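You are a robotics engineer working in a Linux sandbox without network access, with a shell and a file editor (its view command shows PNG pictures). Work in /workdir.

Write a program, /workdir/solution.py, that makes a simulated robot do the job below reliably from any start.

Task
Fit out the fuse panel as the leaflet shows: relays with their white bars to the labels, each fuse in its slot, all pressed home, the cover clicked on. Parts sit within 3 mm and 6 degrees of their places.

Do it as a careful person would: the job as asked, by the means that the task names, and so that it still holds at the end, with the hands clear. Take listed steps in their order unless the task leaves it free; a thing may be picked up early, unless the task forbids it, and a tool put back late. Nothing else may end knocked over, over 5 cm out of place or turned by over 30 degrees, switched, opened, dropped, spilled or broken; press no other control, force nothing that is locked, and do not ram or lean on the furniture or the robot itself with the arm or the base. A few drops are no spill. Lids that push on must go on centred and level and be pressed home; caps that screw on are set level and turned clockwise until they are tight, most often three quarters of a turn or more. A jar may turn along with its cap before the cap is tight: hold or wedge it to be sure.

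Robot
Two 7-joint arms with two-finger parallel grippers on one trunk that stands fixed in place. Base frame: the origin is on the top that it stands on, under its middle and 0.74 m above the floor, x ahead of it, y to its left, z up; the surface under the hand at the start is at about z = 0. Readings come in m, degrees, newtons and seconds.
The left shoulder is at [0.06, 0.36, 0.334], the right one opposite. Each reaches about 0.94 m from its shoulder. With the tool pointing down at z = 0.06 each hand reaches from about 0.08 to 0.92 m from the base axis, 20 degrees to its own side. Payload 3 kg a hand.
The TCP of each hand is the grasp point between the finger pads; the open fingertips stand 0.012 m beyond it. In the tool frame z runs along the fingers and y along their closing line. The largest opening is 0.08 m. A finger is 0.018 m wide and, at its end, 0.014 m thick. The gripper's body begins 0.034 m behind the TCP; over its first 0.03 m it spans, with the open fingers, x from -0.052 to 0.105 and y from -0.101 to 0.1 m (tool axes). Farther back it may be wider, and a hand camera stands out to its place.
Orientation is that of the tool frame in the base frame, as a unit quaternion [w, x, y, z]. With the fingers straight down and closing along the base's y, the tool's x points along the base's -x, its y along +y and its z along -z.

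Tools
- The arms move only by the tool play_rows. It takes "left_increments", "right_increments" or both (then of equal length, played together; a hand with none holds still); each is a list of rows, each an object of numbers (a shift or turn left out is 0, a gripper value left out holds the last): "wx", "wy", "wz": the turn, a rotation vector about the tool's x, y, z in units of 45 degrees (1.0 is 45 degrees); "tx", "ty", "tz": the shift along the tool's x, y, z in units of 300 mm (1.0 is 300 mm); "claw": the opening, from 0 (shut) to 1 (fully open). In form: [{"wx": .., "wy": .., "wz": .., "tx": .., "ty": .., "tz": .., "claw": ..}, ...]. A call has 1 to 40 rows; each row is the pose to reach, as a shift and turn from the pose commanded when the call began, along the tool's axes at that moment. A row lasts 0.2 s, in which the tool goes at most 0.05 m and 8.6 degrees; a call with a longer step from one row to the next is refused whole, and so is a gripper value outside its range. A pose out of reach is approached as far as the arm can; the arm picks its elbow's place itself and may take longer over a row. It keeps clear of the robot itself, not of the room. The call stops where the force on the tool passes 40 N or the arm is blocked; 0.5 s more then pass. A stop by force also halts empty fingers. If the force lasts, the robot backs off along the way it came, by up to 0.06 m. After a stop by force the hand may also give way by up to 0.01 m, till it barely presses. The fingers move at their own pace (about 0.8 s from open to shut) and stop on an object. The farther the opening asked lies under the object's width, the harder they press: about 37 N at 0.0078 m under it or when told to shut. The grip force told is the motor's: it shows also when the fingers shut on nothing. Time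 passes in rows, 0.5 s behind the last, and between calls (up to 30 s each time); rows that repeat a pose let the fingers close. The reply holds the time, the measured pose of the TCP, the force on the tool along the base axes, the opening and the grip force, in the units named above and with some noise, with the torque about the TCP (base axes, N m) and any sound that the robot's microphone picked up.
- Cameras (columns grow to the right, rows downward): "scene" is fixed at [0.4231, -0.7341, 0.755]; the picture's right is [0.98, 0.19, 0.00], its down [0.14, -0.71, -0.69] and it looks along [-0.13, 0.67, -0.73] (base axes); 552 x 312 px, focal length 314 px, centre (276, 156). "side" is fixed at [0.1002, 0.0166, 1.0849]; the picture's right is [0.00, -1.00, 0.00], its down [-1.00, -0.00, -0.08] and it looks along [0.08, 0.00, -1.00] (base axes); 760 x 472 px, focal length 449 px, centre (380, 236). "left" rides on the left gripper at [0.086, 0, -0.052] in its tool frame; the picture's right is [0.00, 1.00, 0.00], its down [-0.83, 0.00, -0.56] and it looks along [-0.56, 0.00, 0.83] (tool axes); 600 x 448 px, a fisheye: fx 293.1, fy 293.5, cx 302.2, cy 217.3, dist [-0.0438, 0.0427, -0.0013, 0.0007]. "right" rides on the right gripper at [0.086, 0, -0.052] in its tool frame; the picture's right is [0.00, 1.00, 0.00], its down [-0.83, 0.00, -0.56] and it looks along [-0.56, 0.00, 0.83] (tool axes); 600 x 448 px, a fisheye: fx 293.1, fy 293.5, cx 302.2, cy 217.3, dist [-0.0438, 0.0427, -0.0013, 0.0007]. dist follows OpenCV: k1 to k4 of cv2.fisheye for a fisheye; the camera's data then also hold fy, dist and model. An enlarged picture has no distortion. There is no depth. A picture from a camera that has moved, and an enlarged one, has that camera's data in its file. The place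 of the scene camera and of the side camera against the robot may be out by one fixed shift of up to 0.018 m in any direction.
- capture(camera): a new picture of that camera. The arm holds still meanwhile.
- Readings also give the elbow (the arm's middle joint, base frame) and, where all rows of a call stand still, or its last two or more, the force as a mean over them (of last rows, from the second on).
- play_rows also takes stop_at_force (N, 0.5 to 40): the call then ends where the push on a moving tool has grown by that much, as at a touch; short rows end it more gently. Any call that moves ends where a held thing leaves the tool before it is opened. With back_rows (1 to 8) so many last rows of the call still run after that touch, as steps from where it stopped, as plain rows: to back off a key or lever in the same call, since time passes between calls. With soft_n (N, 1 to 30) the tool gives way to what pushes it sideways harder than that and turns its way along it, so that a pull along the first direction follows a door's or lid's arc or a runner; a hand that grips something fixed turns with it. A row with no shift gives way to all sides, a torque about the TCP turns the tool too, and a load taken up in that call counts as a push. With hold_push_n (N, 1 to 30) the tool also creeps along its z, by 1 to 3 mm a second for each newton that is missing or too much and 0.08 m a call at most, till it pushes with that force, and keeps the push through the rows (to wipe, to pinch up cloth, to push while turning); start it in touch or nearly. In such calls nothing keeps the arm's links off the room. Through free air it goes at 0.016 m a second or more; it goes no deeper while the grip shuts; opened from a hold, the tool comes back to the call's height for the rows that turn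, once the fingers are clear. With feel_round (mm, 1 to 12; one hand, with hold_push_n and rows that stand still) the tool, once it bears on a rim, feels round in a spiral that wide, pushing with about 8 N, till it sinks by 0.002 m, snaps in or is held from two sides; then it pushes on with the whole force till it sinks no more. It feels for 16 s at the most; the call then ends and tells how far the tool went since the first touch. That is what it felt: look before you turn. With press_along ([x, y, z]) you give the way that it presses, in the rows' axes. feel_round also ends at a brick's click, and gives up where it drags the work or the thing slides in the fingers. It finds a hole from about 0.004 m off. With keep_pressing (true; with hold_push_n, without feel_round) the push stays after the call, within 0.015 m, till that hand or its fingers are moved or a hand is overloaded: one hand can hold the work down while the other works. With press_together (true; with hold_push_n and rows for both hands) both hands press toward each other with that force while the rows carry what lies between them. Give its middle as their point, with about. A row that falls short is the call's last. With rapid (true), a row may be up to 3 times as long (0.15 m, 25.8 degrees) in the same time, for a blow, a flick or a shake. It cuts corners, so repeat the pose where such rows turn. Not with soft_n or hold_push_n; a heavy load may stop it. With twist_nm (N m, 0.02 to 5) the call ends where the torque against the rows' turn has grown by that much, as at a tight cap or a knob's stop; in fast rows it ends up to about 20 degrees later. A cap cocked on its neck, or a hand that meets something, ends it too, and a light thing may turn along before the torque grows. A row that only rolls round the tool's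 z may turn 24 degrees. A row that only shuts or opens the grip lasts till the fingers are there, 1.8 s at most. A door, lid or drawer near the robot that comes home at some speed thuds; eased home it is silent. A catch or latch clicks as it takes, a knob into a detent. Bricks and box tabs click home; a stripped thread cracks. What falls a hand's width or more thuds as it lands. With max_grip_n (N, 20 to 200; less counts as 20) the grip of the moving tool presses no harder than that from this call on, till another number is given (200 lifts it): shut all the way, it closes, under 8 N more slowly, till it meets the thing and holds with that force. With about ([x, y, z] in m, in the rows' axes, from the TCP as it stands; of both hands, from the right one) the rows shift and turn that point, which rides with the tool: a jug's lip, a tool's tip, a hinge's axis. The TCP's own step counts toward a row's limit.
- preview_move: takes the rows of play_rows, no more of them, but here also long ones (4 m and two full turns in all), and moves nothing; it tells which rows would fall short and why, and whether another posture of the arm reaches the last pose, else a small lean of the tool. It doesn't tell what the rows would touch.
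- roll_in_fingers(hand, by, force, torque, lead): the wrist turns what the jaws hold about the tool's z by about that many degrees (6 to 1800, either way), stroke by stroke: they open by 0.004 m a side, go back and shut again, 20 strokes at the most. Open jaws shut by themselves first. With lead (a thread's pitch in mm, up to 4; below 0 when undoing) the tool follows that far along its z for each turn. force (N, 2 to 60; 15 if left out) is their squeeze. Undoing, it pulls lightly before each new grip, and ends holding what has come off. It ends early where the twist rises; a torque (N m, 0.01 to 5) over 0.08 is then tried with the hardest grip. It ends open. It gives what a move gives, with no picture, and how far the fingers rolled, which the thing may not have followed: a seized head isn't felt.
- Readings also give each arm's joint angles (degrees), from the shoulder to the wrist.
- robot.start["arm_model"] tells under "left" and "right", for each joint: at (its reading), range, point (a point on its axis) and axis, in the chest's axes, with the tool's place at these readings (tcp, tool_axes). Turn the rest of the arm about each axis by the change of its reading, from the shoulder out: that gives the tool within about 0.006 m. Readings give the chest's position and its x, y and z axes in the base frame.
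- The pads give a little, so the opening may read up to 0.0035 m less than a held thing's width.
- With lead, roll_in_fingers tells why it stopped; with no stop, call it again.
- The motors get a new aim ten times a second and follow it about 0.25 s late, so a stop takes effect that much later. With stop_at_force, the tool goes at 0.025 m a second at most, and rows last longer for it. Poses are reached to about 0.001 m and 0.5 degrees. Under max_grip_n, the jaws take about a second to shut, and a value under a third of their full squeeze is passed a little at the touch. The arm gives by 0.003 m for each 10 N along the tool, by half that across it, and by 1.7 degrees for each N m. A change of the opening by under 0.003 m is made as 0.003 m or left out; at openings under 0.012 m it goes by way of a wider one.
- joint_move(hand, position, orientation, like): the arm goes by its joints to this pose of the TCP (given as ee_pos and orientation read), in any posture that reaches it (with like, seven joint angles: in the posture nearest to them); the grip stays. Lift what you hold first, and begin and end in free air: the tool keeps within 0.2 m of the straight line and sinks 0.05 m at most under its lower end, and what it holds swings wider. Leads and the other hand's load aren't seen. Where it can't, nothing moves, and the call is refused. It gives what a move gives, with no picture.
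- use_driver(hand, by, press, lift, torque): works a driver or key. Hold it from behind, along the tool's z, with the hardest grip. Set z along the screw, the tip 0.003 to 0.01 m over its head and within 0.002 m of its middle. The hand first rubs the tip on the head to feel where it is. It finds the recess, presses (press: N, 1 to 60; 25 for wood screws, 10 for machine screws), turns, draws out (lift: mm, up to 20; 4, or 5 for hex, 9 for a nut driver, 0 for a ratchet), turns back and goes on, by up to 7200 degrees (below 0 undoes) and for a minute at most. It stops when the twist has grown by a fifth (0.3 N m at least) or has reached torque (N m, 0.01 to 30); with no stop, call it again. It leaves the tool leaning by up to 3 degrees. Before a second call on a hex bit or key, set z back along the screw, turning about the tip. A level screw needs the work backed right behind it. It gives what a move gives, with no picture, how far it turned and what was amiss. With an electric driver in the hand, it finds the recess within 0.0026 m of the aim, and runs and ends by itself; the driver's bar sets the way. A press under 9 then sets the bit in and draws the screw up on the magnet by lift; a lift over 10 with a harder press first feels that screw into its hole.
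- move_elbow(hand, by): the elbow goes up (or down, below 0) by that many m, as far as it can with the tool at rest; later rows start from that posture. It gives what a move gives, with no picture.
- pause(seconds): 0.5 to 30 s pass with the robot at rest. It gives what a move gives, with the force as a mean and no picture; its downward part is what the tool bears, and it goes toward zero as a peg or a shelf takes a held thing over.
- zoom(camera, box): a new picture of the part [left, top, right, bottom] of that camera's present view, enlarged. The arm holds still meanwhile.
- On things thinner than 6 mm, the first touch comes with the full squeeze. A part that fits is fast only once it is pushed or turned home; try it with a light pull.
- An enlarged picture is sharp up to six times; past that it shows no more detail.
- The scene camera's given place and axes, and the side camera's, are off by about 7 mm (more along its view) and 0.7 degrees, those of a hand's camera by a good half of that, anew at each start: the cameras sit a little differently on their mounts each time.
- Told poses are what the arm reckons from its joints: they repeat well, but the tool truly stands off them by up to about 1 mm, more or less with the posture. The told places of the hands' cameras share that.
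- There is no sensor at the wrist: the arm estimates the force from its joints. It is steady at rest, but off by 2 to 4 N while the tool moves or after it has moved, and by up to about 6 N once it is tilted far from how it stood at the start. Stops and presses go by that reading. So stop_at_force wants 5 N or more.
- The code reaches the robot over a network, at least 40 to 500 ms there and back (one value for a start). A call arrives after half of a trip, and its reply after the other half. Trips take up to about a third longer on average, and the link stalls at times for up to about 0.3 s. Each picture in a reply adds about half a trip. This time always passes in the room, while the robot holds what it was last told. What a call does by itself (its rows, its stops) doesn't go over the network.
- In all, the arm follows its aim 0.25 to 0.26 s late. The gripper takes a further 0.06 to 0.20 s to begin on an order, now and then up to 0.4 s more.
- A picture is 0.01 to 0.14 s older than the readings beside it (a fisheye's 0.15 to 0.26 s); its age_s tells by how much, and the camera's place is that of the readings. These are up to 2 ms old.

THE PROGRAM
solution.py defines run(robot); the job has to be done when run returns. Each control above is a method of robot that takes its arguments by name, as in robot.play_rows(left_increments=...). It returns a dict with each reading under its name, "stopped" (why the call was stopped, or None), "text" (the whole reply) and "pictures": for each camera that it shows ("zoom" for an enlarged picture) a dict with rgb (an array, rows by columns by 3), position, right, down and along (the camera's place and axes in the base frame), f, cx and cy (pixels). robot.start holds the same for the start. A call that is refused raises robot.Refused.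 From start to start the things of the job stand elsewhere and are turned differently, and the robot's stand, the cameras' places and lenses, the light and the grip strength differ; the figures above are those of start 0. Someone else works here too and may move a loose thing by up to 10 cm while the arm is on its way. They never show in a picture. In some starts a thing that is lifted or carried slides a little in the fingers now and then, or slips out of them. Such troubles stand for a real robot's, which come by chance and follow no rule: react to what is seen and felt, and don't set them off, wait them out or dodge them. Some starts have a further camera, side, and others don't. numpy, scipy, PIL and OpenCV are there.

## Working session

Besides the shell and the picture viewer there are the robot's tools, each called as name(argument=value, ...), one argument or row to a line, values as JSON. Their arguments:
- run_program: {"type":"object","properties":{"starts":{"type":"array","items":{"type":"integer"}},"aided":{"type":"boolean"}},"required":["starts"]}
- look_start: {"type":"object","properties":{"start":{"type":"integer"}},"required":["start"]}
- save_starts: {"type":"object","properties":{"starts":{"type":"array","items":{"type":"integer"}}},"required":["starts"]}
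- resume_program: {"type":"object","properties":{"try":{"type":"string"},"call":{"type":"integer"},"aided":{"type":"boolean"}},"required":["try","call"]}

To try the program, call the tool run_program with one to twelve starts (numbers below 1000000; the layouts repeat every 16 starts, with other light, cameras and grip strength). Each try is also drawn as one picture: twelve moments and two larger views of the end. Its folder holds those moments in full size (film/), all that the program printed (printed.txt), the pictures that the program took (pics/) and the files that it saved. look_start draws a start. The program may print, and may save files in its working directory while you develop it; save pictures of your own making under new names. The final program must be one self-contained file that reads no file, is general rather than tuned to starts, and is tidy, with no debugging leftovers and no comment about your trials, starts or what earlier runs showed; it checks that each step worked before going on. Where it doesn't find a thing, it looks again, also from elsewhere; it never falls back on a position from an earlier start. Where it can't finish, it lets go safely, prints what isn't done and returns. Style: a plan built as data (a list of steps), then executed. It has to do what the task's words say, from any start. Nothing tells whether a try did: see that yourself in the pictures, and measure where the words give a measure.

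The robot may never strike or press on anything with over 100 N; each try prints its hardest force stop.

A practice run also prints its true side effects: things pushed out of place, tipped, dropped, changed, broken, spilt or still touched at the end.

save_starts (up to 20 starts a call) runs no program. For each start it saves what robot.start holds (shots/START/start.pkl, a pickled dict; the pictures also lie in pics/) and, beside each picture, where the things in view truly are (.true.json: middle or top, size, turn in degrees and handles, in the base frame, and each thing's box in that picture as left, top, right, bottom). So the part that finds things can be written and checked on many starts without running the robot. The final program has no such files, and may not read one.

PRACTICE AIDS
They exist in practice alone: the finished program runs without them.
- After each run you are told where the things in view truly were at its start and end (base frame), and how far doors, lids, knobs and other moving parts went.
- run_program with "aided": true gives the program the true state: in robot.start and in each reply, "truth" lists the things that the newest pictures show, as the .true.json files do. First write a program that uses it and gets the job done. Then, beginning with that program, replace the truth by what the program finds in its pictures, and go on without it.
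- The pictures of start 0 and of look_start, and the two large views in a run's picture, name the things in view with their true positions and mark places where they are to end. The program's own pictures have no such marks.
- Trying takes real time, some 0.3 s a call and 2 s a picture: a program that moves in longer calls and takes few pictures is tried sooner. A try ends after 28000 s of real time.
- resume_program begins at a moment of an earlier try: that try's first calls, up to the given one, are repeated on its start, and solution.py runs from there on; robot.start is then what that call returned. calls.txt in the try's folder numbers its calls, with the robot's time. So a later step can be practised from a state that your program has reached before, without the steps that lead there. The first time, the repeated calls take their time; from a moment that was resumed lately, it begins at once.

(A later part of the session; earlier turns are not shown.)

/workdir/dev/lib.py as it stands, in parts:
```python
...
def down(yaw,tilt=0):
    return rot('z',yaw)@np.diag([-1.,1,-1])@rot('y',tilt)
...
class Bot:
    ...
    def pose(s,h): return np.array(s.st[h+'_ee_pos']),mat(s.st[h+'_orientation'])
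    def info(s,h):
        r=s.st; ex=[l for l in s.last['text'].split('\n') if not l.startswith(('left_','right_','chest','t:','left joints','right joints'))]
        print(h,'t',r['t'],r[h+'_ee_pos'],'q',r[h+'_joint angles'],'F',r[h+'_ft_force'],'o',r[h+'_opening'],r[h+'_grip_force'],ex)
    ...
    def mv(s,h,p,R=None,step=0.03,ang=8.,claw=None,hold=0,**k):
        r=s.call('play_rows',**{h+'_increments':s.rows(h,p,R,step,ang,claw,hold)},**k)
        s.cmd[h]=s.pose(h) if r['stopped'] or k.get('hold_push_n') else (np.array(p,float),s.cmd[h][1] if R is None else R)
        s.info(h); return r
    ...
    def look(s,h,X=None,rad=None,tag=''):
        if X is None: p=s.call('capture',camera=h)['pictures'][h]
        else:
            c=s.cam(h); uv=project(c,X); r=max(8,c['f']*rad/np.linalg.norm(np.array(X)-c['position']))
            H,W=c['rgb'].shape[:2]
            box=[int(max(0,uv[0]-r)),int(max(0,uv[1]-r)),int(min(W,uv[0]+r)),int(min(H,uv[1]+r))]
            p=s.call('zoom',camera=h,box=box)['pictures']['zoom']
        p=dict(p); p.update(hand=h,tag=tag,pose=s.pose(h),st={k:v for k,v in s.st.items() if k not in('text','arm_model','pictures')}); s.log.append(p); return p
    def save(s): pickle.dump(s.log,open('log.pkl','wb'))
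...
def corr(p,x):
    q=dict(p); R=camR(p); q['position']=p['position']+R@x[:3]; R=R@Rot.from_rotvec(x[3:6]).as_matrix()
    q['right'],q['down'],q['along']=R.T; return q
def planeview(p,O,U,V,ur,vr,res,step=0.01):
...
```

resume_program(
  try="runs/005_start0",
  call=32,
)

```text
start 0: the program crashed; ended at 64 s after 16 calls; force stops 1, the hardest at 40 N; side effects: fb fuse1 is still touched; picture: runs/006_start0/film.png
truly, at the start (base frame, m): blue fuse middle [0.168, -0.083, 0.004], turned 174.0 degrees; green fuse middle [0.199, 0.115, 0.004], turned 119.0 degrees; yellow fuse middle [0.499, 0.202, 0.004], turned -14.0 degrees; red fuse middle [0.158, 0.213, 0.004], turned -62.0 degrees; orange fuse middle [0.458, -0.006, 0.004], turned 40.0 degrees; yellow fuse middle [0.451, 0.263, 0.004], turned -114.0 degrees; blue fuse middle [0.495, 0.139, 0.004], turned 134.0 degrees; green fuse middle [0.4, 0.056, 0.004], turned 0.0 degrees; grey relay middle [0.285, 0.352, 0.014], turned -101.0 degrees; grey relay middle [0.208, -0.145, 0.014], turned 11.0 degrees; brown relay middle [0.212, 0.049, 0.014], turned -169.0 degrees; clear fuse panel cover middle [0.287, -0.35, 0.03], turned 120.0 degrees; fuse panel leaflet middle [0.646, 0.052, 0.133], turned -94.0 degrees; wooden fuse holder middle [0.335, 0.18, 0.009], turned -90.0 degrees; green scrap tray middle [0.32, 0.475, 0.018], turned -90.0 degrees
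truly, at the end (base frame, m): blue fuse middle [0.168, -0.083, 0.004], turned 174.0 degrees; green fuse middle [0.288, -0.012, 0.038], turned 90.0 degrees; yellow fuse middle [0.499, 0.202, 0.004], turned -14.0 degrees; red fuse middle [0.158, 0.213, 0.004], turned -62.0 degrees; orange fuse middle [0.458, -0.006, 0.004], turned 40.0 degrees; yellow fuse middle [0.451, 0.263, 0.004], turned -114.0 degrees; blue fuse middle [0.495, 0.139, 0.004], turned 134.0 degrees; green fuse middle [0.4, 0.056, 0.004], turned 0.0 degrees; grey relay middle [0.285, 0.352, 0.014], turned -101.0 degrees; grey relay middle [0.208, -0.145, 0.014], turned 11.0 degrees; brown relay middle [0.212, 0.049, 0.014], turned -169.0 degrees; clear fuse panel cover middle [0.287, -0.35, 0.03], turned 120.0 degrees; wooden fuse holder middle [0.335, 0.18, 0.009], turned -90.0 degrees; green scrap tray middle [0.32, 0.475, 0.018], turned -90.0 degrees; fuse panel leaflet middle [0.646, 0.052, 0.133], turned -94.0 degrees; red filter cover middle [0.28, 0.62, 0.052], turned -90.0 degrees
 0.0576] q [8.2, 21.2, 40.1, 149.0, -44.2, 19.5, -1.3] F [-3.3, -7.1, 33.3] o 0.0283 36.9 []
right t 60.2 [0.2882, -0.0103, 0.0573] q [8.3, 21.3, 40.0, 149.0, -44.3, 19.5, -1.2] F [-3.6, -7.5, 36.0] o 0.0283 36.7 []
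right t 61.6 [0.2886, -0.01, 0.0568] q [8.4, 21.4, 39.8, 149.0, -44.5, 19.2, -1.1] F [-4.2, -5.2, 37.6] o 0.0283 36.9 []
right t 63.0 [0.2886, -0.01, 0.0565] q [8.5, 21.4, 39.7, 148.9, -44.6, 19.2, -1.1] F [-4.4, -5.4, 38.7] o 0.0283 37.0 []
right t 64.0 [0.2881, -0.0101, 0.056] q [8.9, 21.4, 39.3, 148.9, -45.1, 19.0, -0.7] F [0.3, -1.5, 7.5] o 0.0283 37.1 ['stops so far: 1, the hardest at 40 N', 'stopped in row 2 (right hand): the force on the tool passed its limit at 40 N (the readings are from after the stop); the commanded pose is now the measured one']
t: 64.0
left_ee_pos: [0.35, 0.3001, 0.2801]
left_orientation: [0.125, 0.697, 0.696, -0.122]
left_ft_force: [-1.4, 3.0, 1.6]
left_moment: [-0.23, -0.12, 0.0]
left_opening: 0.0423
left_grip_force: 0.1
left_joint angles: [-8.3, -45.4, 9.8, 166.7, 30.8, 62.4, -107.1]
left_elbow: [-0.104, 0.3219, 0.6139]
right_ee_pos: [0.2881, -0.0101, 0.056]
right_orientation: [-0.004, 0.708, -0.706, -0.001]
right_ft_force: [0.3, -1.5, 7.5]
right_moment: [-0.22, 0.06, -0.01]
right_opening: 0.0283
right_grip_force: 37.1
right_joint angles: [8.9, 21.4, 39.3, 148.9, -45.1, 19.0, -0.7]
right_elbow: [0.2251, -0.2809, 0.6051]
right joints allow a turn about the tool's z of: [200.0, -220.0]
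chest position: [-0.0, 0.0001, 0.3342]
chest axes: [[1.0, 0.0001, 0.0], [-0.0001, 1.0, 0.0], [0.0, 0.0, 1.0]]
stops so far: 1, the hardest at 40 N
stopped in row 2 (right hand): the force on the tool passed its limit at 40 N (the readings are from after the stop); the commanded pose is now the measured one
Traceback (most recent call last):
  File "solution.py", line 5, in run
    try: go(b)
         ~~^^^
  File "solution.py", line 16, in go
    b.look('right',S,0.04,'in')
    ~~~~~~^^^^^^^^^^^^^^^^^^^^^
  File "/workdir/dev/lib.py", line 64, in look
    c=s.cam(h); uv=project(c,X); r=max(8,c['f']*rad/np.linalg.norm(np.array(X)-c['position']))
  File "/workdir/dev/lib.py", line 59, in cam
    p,R=s.pose(h); c=dict(s.r.start['pictures'][h]); Rc=R@CAMR
                          ~~~~~~~~~~~~~~~~~~~~~^^^
KeyError: 'right'
```

```bash
cd /workdir; head -16 runs/006_start0/printed.txt | sed 's/q \[[^]]*\]//' | cut -c1-200
```

```text
right t 43.3 [0.2881, -0.0103, 0.0633]  F [2.8, 0.9, 3.7] o 0.0283 36.8 []
right t 44.7 [0.2882, -0.0102, 0.0633]  F [0.0, -0.2, 8.0] o 0.0283 36.9 []
right t 46.1 [0.2882, -0.0103, 0.0626]  F [-1.0, -1.7, 13.2] o 0.0283 37.3 []
right t 47.5 [0.2882, -0.0104, 0.0626]  F [0.8, 0.1, 14.2] o 0.0283 37.0 []
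right t 49.0 [0.2882, -0.0104, 0.0621]  F [0.2, -0.8, 17.4] o 0.0283 37.0 []
right t 50.4 [0.2882, -0.0102, 0.0615]  F [-1.4, -3.5, 21.2] o 0.0283 36.7 []
right t 51.8 [0.2881, -0.0103, 0.0612]  F [-0.1, -1.9, 23.3] o 0.0283 36.6 []
right t 53.2 [0.2882, -0.0105, 0.0576]  F [-1.3, -1.1, 17.0] o 0.0283 36.9 ['heard: snap']
right t 54.6 [0.2882, -0.0104, 0.0576]  F [-1.5, -3.7, 19.2] o 0.0283 36.6 []
right t 56.0 [0.2881, -0.0104, 0.0576]  F [-2.1, -4.7, 22.8] o 0.0283 36.9 []
right t 57.4 [0.2882, -0.0104, 0.0576]  F [-3.0, -6.2, 29.8] o 0.0283 37.0 []
right t 58.8 [0.2882, -0.0104, 0.0576]  F [-3.3, -7.1, 33.3] o 0.0283 36.9 []
right t 60.2 [0.2882, -0.0103, 0.0573]  F [-3.6, -7.5, 36.0] o 0.0283 36.7 []
right t 61.6 [0.2886, -0.01, 0.0568]  F [-4.2, -5.2, 37.6] o 0.0283 36.9 []
right t 63.0 [0.2886, -0.01, 0.0565]  F [-4.4, -5.4, 38.7] o 0.0283 37.0 []
right t 64.0 [0.2881, -0.0101, 0.056]  F [0.3, -1.5, 7.5] o 0.0283 37.1 ['stops so far: 1, the hardest at 40 N', 'stopped in row 2 (right hand): the force on the tool passed its limit at 40 N (the rea
```

```bash
cd /workdir; python3 - <<'EOF'
import sys; sys.path.insert(0,'/workdir/dev')
from lib import *
L=pickle.load(open('runs/004_start0/log.pkl','rb')); x=pickle.load(open('dev/he0.pkl','rb'))
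L=[corr(p,x) for p in L]
O=pickle.load(open('runs/003_start0/out.pkl','rb'))
Z=[corr(r['pictures']['zoom'],x) for r in O if 'zoom' in r['pictures']]
a=planeview(L[15],[0,0,0],[1,0,0],[0,0,-1],(-0.12,0.14),(-0.24,0.02),0.0005,0.02)
b=planeview(L[17],[0,-0.157,0],[1,0,0],[0,0,-1],(0.45,0.84),(-0.33,0.06),0.00075,0.03)
c=planeview(L[17],[0,0,0],[1,0,0],[0,0,-1],(-0.15,0.24),(-0.33,0.06),0.00075,0.03)
s=pickle.load(open('shots/0/start.pkl','rb'))['pictures']['side']
d=planeview(s,[0,0,0.012],[0,-1,0],[-1,0,0],(-0.10,0.29),(-0.56,-0.17),0.00075,0.03)
e=planeview(s,[0,0,0.1],[0,-1,0],[-1,0,0],(-0.13,0.13),(-0.13,0.13),0.0005,0.02)
cy=np.radians(120); U=np.array([np.cos(cy),np.sin(cy),0]); V=np.array([np.sin(cy),-np.cos(cy),0])
f=planeview(L[11],[0.287,-0.35,0.043],U,V,(-0.13,0.13),(-0.13,0.13),0.0005,0.02)
ims=[i[:520,:520] for i in (a,b,c,d,e,f)]
cv2.imwrite('v/a.png',np.vstack([np.hstack(ims[:3]),np.hstack(ims[3:])])[...,::-1])
EOF
```

```text
(no output)
```

View /workdir/v/a.png

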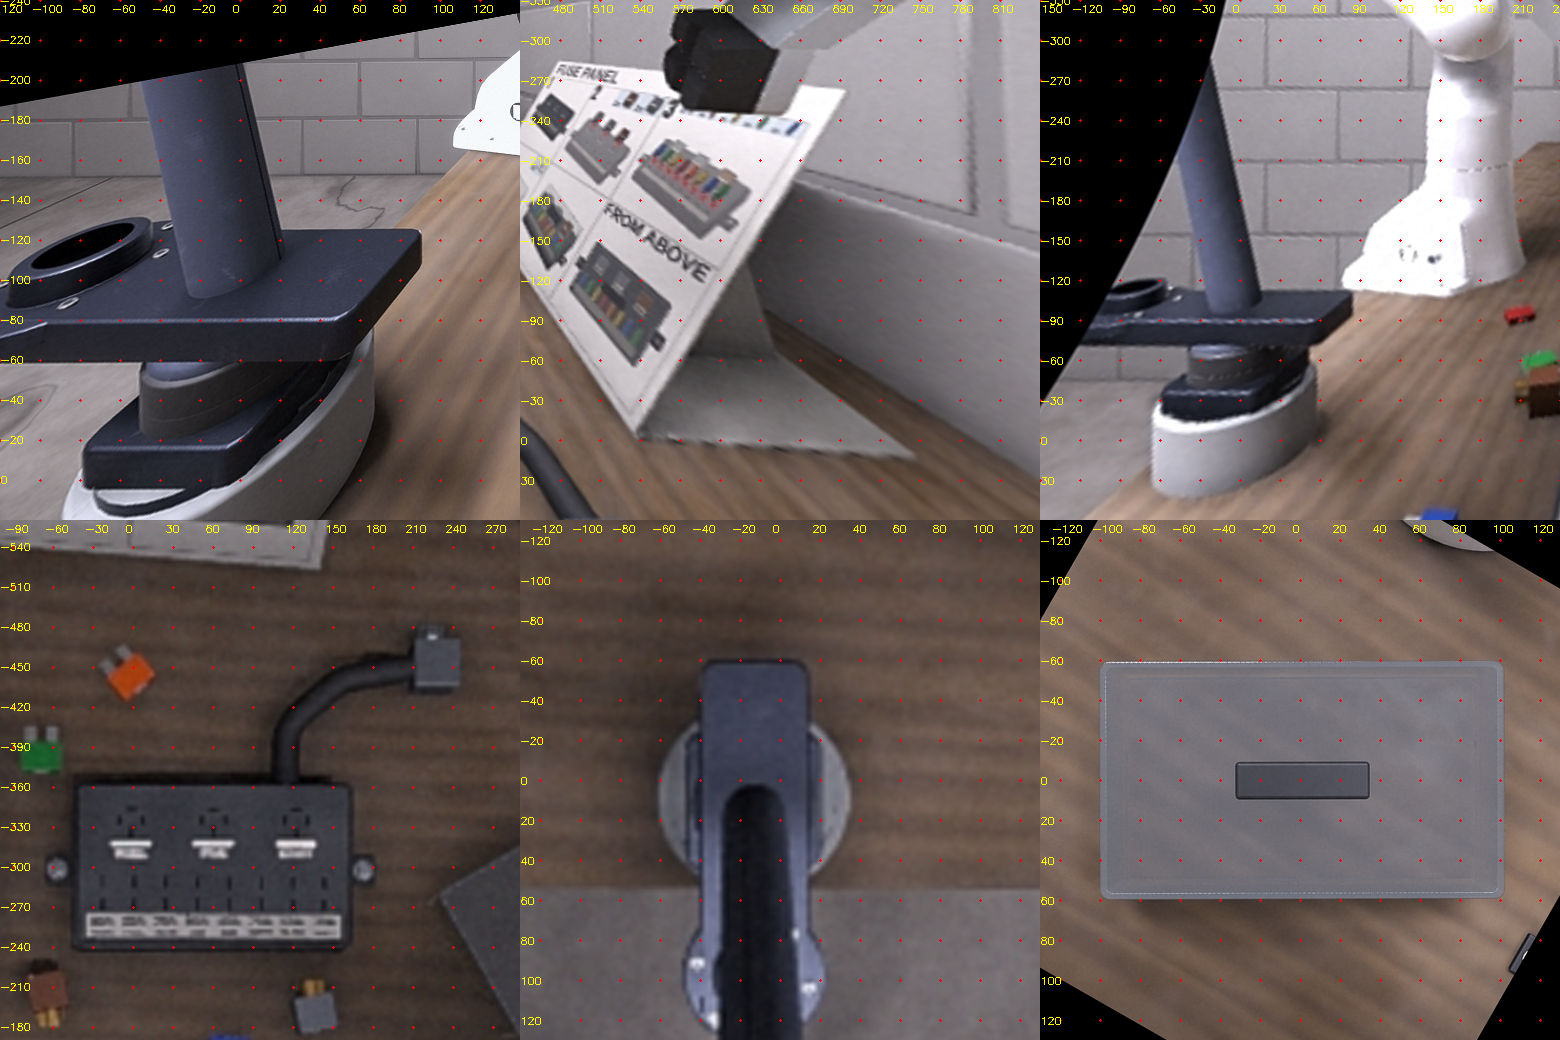

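```bash
cd /workdir; cat > dev/layouts.py <<'EOF'
import json,glob,numpy as np
def layout(i):
    T={}
    for f in sorted(glob.glob(f'/workdir/shots/{i}/pics/*.true.json')):
        for t in json.load(open(f))['things']:
            T.setdefault(t['name'],{})[tuple(t['centre'])]=t
    parts=[t for n,d in T.items() if n.endswith(('fuse','relay')) for t in d.values()]
    one=lambda n:list(T[n].values())[0] if n in T else None
    H=one('wooden fuse holder'); H=np.array(H['centre'][:2]) if H else np.array({2:[0.335,0.08],7:[0.335,0.08]}[i%16])
    return dict(parts=parts,holder=H,panel=H+[-0.025,-0.249],cover=one('clear fuse panel cover'),leaf=one('fuse panel leaflet'))
def rect(c,yaw,a,b,n=12):
    u=np.array([np.cos(np.radians(yaw)),np.sin(np.radians(yaw))]); v=np.array([-u[1],u[0]]); t=np.linspace(-1,1,n)[:,None]
    return np.array(c[:2])+np.vstack([s*a/2*u+t*b/2*v for s in(-1,1)]+[s*b/2*v+t*a/2*u for s in(-1,1)])
def sd(P,c,yaw,a,b):
    u=np.array([np.cos(np.radians(yaw)),np.sin(np.radians(yaw))]); v=np.array([-u[1],u[0]]); D=P-np.array(c[:2])
    q=np.abs(np.c_[D@u,D@v])-[a/2,b/2]; return (np.linalg.norm(np.maximum(q,0),axis=1)+np.minimum(q.max(1),0)).min()
if __name__=='__main__':
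    import cv2
    im=np.full((1000,1100,3),255,np.uint8); px=lambda P:(np.c_[550-P[:,1]*1200,500-P[:,0]*1200]).astype(np.int32)
    for i in range(16):
        L=layout(i); out=[]
        for t in L['parts']:
            P=rect(t['centre'],t['yaw'],t['size'][2],t['size'][1])
            d={'panel':sd(P,L['panel'],0,0.12,0.204),'tab':sd(P,L['panel'],0,0.024,0.25),'holder':sd(P,L['holder'],0,0.186,0.176),'cable':min(sd(P,L['panel']+[0.09,-0.055],0,0.07,0.02),sd(P,L['panel']+[0.135,-0.11],0,0.035,0.13)),
               'leaf':sd(P,L['leaf']['centre'],L['leaf']['yaw'],0.42,0.193),'cover':sd(P,L['cover']['centre'],L['cover']['yaw'],0.204,0.12),'post':np.linalg.norm(P,axis=1).min()-0.05,
               'part':min(sd(P,o['centre'],o['yaw'],o['size'][2],o['size'][1]) for o in L['parts'] if o is not t)}
            s=' '.join(f'{k}{v*1000:.0f}' for k,v in d.items() if v<(0.05 if k in('leaf','post') else 0.018))
            if s: out.append(f"{t['name']}@{t['yaw']:.0f}:{s}")
            cv2.polylines(im,[px(cv2.convexHull((P-L['holder']).astype(np.float32))[:,0])],True,(0,0,255) if 'fuse' in t['name'] else (255,0,0))
        cv2.polylines(im,[px(cv2.convexHull((rect(L['cover']['centre'],L['cover']['yaw'],0.204,0.12)-L['holder']).astype(np.float32))[:,0]+[0,0.2])],True,(200,200,200))
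        print(i,len(L['parts']),'; '.join(out))
    for c,a,b in(([0,0],0.186,0.176),([-0.025,-0.249],0.12,0.204)): cv2.polylines(im,[px(cv2.convexHull(rect(c,0,a,b).astype(np.float32))[:,0])],True,(0,0,0))
    cv2.imwrite('/workdir/v/a.png',im[130:930])
EOF
python3 dev/layouts.py
```

```text
0 11 blue fuse@134:leaf38; green fuse@0:panel16; yellow fuse@-14:leaf41; yellow fuse@-114:holder3
1 11 blue fuse@-153:leaf47; blue fuse@101:panel15; green fuse@19:leaf29; yellow fuse@-151:holder0; yellow fuse@20:leaf24; grey relay@-70:cable-15; brown relay@13:post32
2 11 yellow fuse@105:panel17 tab-1 holder2; yellow fuse@-162:panel8; red fuse@-14:leaf32
3 11 yellow fuse@-168:leaf22
4 11 green fuse@-82:leaf29; grey relay@-77:holder11
5 11 blue fuse@-88:panel3 tab16; blue fuse@104:leaf20; red fuse@-102:panel9; orange fuse@6:leaf43
6 11 green fuse@77:leaf31; yellow fuse@-153:holder13; red fuse@-173:leaf45; brown relay@-78:leaf48
7 11 blue fuse@-138:panel8; yellow fuse@-7:holder10; grey relay@100:leaf28
8 11 green fuse@-30:panel1 tab14 holder16
9 11 blue fuse@-120:holder17; green fuse@-127:part14; yellow fuse@-174:panel2; grey relay@142:part14
10 11 green fuse@5:leaf23; yellow fuse@128:panel-4; orange fuse@114:leaf46; grey relay@107:part17; brown relay@-96:holder5 part17
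11 11 orange fuse@-159:leaf43; brown relay@-134:leaf35
12 11 grey relay@168:leaf33
13 11 blue fuse@-178:holder9; green fuse@17:leaf32; yellow fuse@-36:post48; red fuse@-51:leaf21; grey relay@98:leaf23
14 11 blue fuse@176:leaf43; blue fuse@-174:leaf44; red fuse@-54:leaf31; orange fuse@-129:holder9; grey relay@77:holder17
15 11 blue fuse@-84:leaf27; green fuse@156:panel10 cable9; yellow fuse@-61:panel14; grey relay@-75:panel6 holder13; brown relay@174:holder7
```

View /workdir/v/a.png

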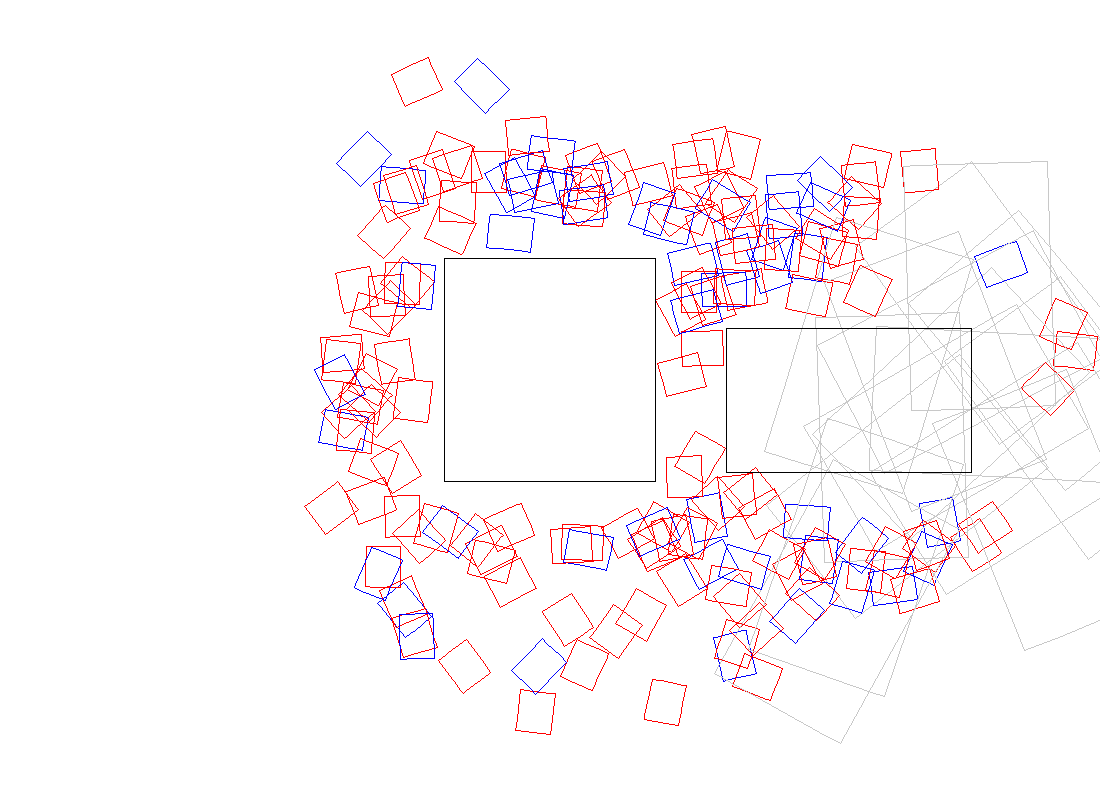

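```bash
cd /workdir; python3 - <<'EOF'
s=open('dev/lib.py').read()
s=s.replace("c=dict(s.r.start['pictures'][h]); Rc","c=dict(f=293.1,fy=293.5,cx=302.2,cy=217.3,dist=[-0.0438,0.0427,-0.0013,0.0007],model='fisheye'); Rc").replace("H,W=c['rgb'].shape[:2]","H,W=448,600")
s=s.replace("    def info(s,h):\n","    quiet=False\n    def info(s,h):\n        if s.quiet: return\n")
open('dev/lib.py','w').write(s)
EOF
cat > solution.py <<'EOF'
import sys; sys.path.insert(0,'/workdir/dev')
from lib import *
import time
def run(robot):
    b=Bot(robot); b.quiet=True
    try: go(b)
    finally: b.save()
def go(b):
    t0=time.time()
    S=np.array([0.2879,-0.0103,0.0]); R=down(90)
    for dx,dy,yaw,tilt in [(0,y,0,0) for y in (-2.5,-2,-1.5,-1,0,1,1.5,2,2.5)]+[(x,0,0,0) for x in (-2.5,-2,-1.5,-1,1,1.5,2,2.5)]+[(0,0,4,0),(0,0,8,0)]:
        p=S+[dx/1000,dy/1000,0.0735]; R=down(90+yaw,tilt)
        b.mv('right',b.pose('right')[0]*[1,1,0]+[0,0,0.0735])
        b.mv('right',p,R,hold=3); h=b.pose('right')[0]
        r=b.mv('right',p-[0,0,0.008],step=0.002,hold=1)
        print(dx,dy,yaw,'hover',((h-S)*1000).round(1),'end',((b.pose('right')[0]-S)*1000).round(1),r['right_ft_force'],r['stopped'])
    print(time.time()-t0, b.st['t'])
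EOF
sed -n 28,32p runs/005_start0/calls.txt
```

```text
28 37.9 s play_rows
29 38.2 s zoom
30 40.1 s play_rows
31 40.4 s zoom
32 41.9 s pause
```

resume_program(
  try="runs/005_start0",
  call=29,
)

```text
start 0: the program ran to its end; ended at 123 s after 57 calls; force stops 0; side effects: fb fuse1 is still touched; picture: runs/007_start0/film.png
truly, at the start (base frame, m): blue fuse middle [0.168, -0.083, 0.004], turned 174.0 degrees; green fuse middle [0.199, 0.115, 0.004], turned 119.0 degrees; yellow fuse middle [0.499, 0.202, 0.004], turned -14.0 degrees; red fuse middle [0.158, 0.213, 0.004], turned -62.0 degrees; orange fuse middle [0.458, -0.006, 0.004], turned 40.0 degrees; yellow fuse middle [0.451, 0.263, 0.004], turned -114.0 degrees; blue fuse middle [0.495, 0.139, 0.004], turned 134.0 degrees; green fuse middle [0.4, 0.056, 0.004], turned 0.0 degrees; grey relay middle [0.285, 0.352, 0.014], turned -101.0 degrees; grey relay middle [0.208, -0.145, 0.014], turned 11.0 degrees; brown relay middle [0.212, 0.049, 0.014], turned -169.0 degrees; clear fuse panel cover middle [0.287, -0.35, 0.03], turned 120.0 degrees; fuse panel leaflet middle [0.646, 0.052, 0.133], turned -94.0 degrees; wooden fuse holder middle [0.335, 0.18, 0.009], turned -90.0 degrees; green scrap tray middle [0.32, 0.475, 0.018], turned -90.0 degrees
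truly, at the end (base frame, m): blue fuse middle [0.168, -0.083, 0.004], turned 174.0 degrees; green fuse middle [0.289, -0.014, 0.051], turned 98.0 degrees; yellow fuse middle [0.499, 0.202, 0.004], turned -14.0 degrees; red fuse middle [0.158, 0.213, 0.004], turned -62.0 degrees; orange fuse middle [0.458, -0.006, 0.004], turned 40.0 degrees; yellow fuse middle [0.451, 0.263, 0.004], turned -114.0 degrees; blue fuse middle [0.495, 0.139, 0.004], turned 134.0 degrees; green fuse middle [0.4, 0.056, 0.004], turned 0.0 degrees; grey relay middle [0.285, 0.352, 0.014], turned -101.0 degrees; grey relay middle [0.208, -0.145, 0.014], turned 11.0 degrees; brown relay middle [0.212, 0.049, 0.014], turned -169.0 degrees; clear fuse panel cover middle [0.287, -0.35, 0.03], turned 120.0 degrees; wooden fuse holder middle [0.335, 0.18, 0.009], turned -90.0 degrees; green scrap tray middle [0.32, 0.475, 0.018], turned -90.0 degrees; fuse panel leaflet middle [0.646, 0.052, 0.133], turned -94.0 degrees; red filter cover middle [0.28, 0.62, 0.052], turned -90.0 degrees
0 -2.5 0 hover [ 1.1 -2.9 73.1] end [ 1.2 -2.4 69.8] [0.5, -3.0, 17.2] None
0 -2 0 hover [ 0.8 -2.6 73.6] end [ 0.6 -1.2 66.9] [2.1, 2.1, 6.2] None
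0 -1.5 0 hover [ 0.8 -2.1 73.2] end [ 0.4 -1.4 66.6] [0.9, -1.2, 4.9] None
0 -1 0 hover [ 0.4 -1.4 73. ] end [ 0.5 -1.5 67. ] [2.1, -1.5, 5.4] None
0 0 0 hover [ 0.6 -0.4 73.2] end [ 0.6 -0.5 66.9] [1.2, -1.8, 7.2] None
0 1 0 hover [ 0.4  0.7 73. ] end [ 0.3  0.3 66.5] [1.2, -0.9, 6.6] None
0 1.5 0 hover [ 0.2  1.5 73.3] end [ 0.4  1.1 66.2] [0.9, -2.4, 6.8] None
0 2 0 hover [ 1.2  2.  73.2] end [ 0.4  2.1 66.6] [-0.2, -1.1, 5.9] None
0 2.5 0 hover [ 0.6  2.3 73. ] end [ 0.7  2.2 66.8] [1.4, -1.1, 6.7] None
-2.5 0 0 hover [-1.6 -0.4 74. ] end [-1.6  0.1 69.8] [-0.6, -3.8, 16.0] None
-2 0 0 hover [-1.4 -0.2 73.4] end [-1.3 -0.1 69.5] [-2.0, -1.8, 14.2] None
-1.5 0 0 hover [-1.1 -0.7 73.4] end [-0.7 -0.4 69.5] [-2.6, -2.1, 13.6] None
-1 0 0 hover [ 0.4 -0.6 73.5] end [-0.6 -0.3 69.3] [-1.5, -2.9, 15.8] None
1 0 0 hover [ 1.5  0.1 73.3] end [ 1.8  0.5 69.1] [-1.7, -3.3, 17.7] None
1.5 0 0 hover [ 1.7  0.1 73.1] end [ 2.3  0.  69.5] [-1.1, -3.9, 16.8] None
2 0 0 hover [ 2.5 -0.3 73.3] end [ 2.5  0.1 69.1] [-0.4, -3.1, 13.0] None
2.5 0 0 hover [ 2.7 -0.6 73.2] end [ 2.8 -0.4 69.2] [-0.4, -2.2, 13.7] None
0 0 4 hover [ 0.8  0.1 74. ] end [ 0.8  0.3 69. ] [2.3, -1.9, 11.4] None
0 0 8 hover [ 0.8 -0.3 73.5] end [ 1.   0.  68.9] [2.4, -2.6, 11.1] None
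100.93405413627625 123.0
```

```bash
cd /workdir; cat runs/007_start0/printed.txt
```

```text
0 -2.5 0 hover [ 1.1 -2.9 73.1] end [ 1.2 -2.4 69.8] [0.5, -3.0, 17.2] None
0 -2 0 hover [ 0.8 -2.6 73.6] end [ 0.6 -1.2 66.9] [2.1, 2.1, 6.2] None
0 -1.5 0 hover [ 0.8 -2.1 73.2] end [ 0.4 -1.4 66.6] [0.9, -1.2, 4.9] None
0 -1 0 hover [ 0.4 -1.4 73. ] end [ 0.5 -1.5 67. ] [2.1, -1.5, 5.4] None
0 0 0 hover [ 0.6 -0.4 73.2] end [ 0.6 -0.5 66.9] [1.2, -1.8, 7.2] None
0 1 0 hover [ 0.4  0.7 73. ] end [ 0.3  0.3 66.5] [1.2, -0.9, 6.6] None
0 1.5 0 hover [ 0.2  1.5 73.3] end [ 0.4  1.1 66.2] [0.9, -2.4, 6.8] None
0 2 0 hover [ 1.2  2.  73.2] end [ 0.4  2.1 66.6] [-0.2, -1.1, 5.9] None
0 2.5 0 hover [ 0.6  2.3 73. ] end [ 0.7  2.2 66.8] [1.4, -1.1, 6.7] None
-2.5 0 0 hover [-1.6 -0.4 74. ] end [-1.6  0.1 69.8] [-0.6, -3.8, 16.0] None
-2 0 0 hover [-1.4 -0.2 73.4] end [-1.3 -0.1 69.5] [-2.0, -1.8, 14.2] None
-1.5 0 0 hover [-1.1 -0.7 73.4] end [-0.7 -0.4 69.5] [-2.6, -2.1, 13.6] None
-1 0 0 hover [ 0.4 -0.6 73.5] end [-0.6 -0.3 69.3] [-1.5, -2.9, 15.8] None
1 0 0 hover [ 1.5  0.1 73.3] end [ 1.8  0.5 69.1] [-1.7, -3.3, 17.7] None
1.5 0 0 hover [ 1.7  0.1 73.1] end [ 2.3  0.  69.5] [-1.1, -3.9, 16.8] None
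2 0 0 hover [ 2.5 -0.3 73.3] end [ 2.5  0.1 69.1] [-0.4, -3.1, 13.0] None
2.5 0 0 hover [ 2.7 -0.6 73.2] end [ 2.8 -0.4 69.2] [-0.4, -2.2, 13.7] None
0 0 4 hover [ 0.8  0.1 74. ] end [ 0.8  0.3 69. ] [2.3, -1.9, 11.4] None
0 0 8 hover [ 0.8 -0.3 73.5] end [ 1.   0.  68.9] [2.4, -2.6, 11.1] None
100.93405413627625 123.0
```

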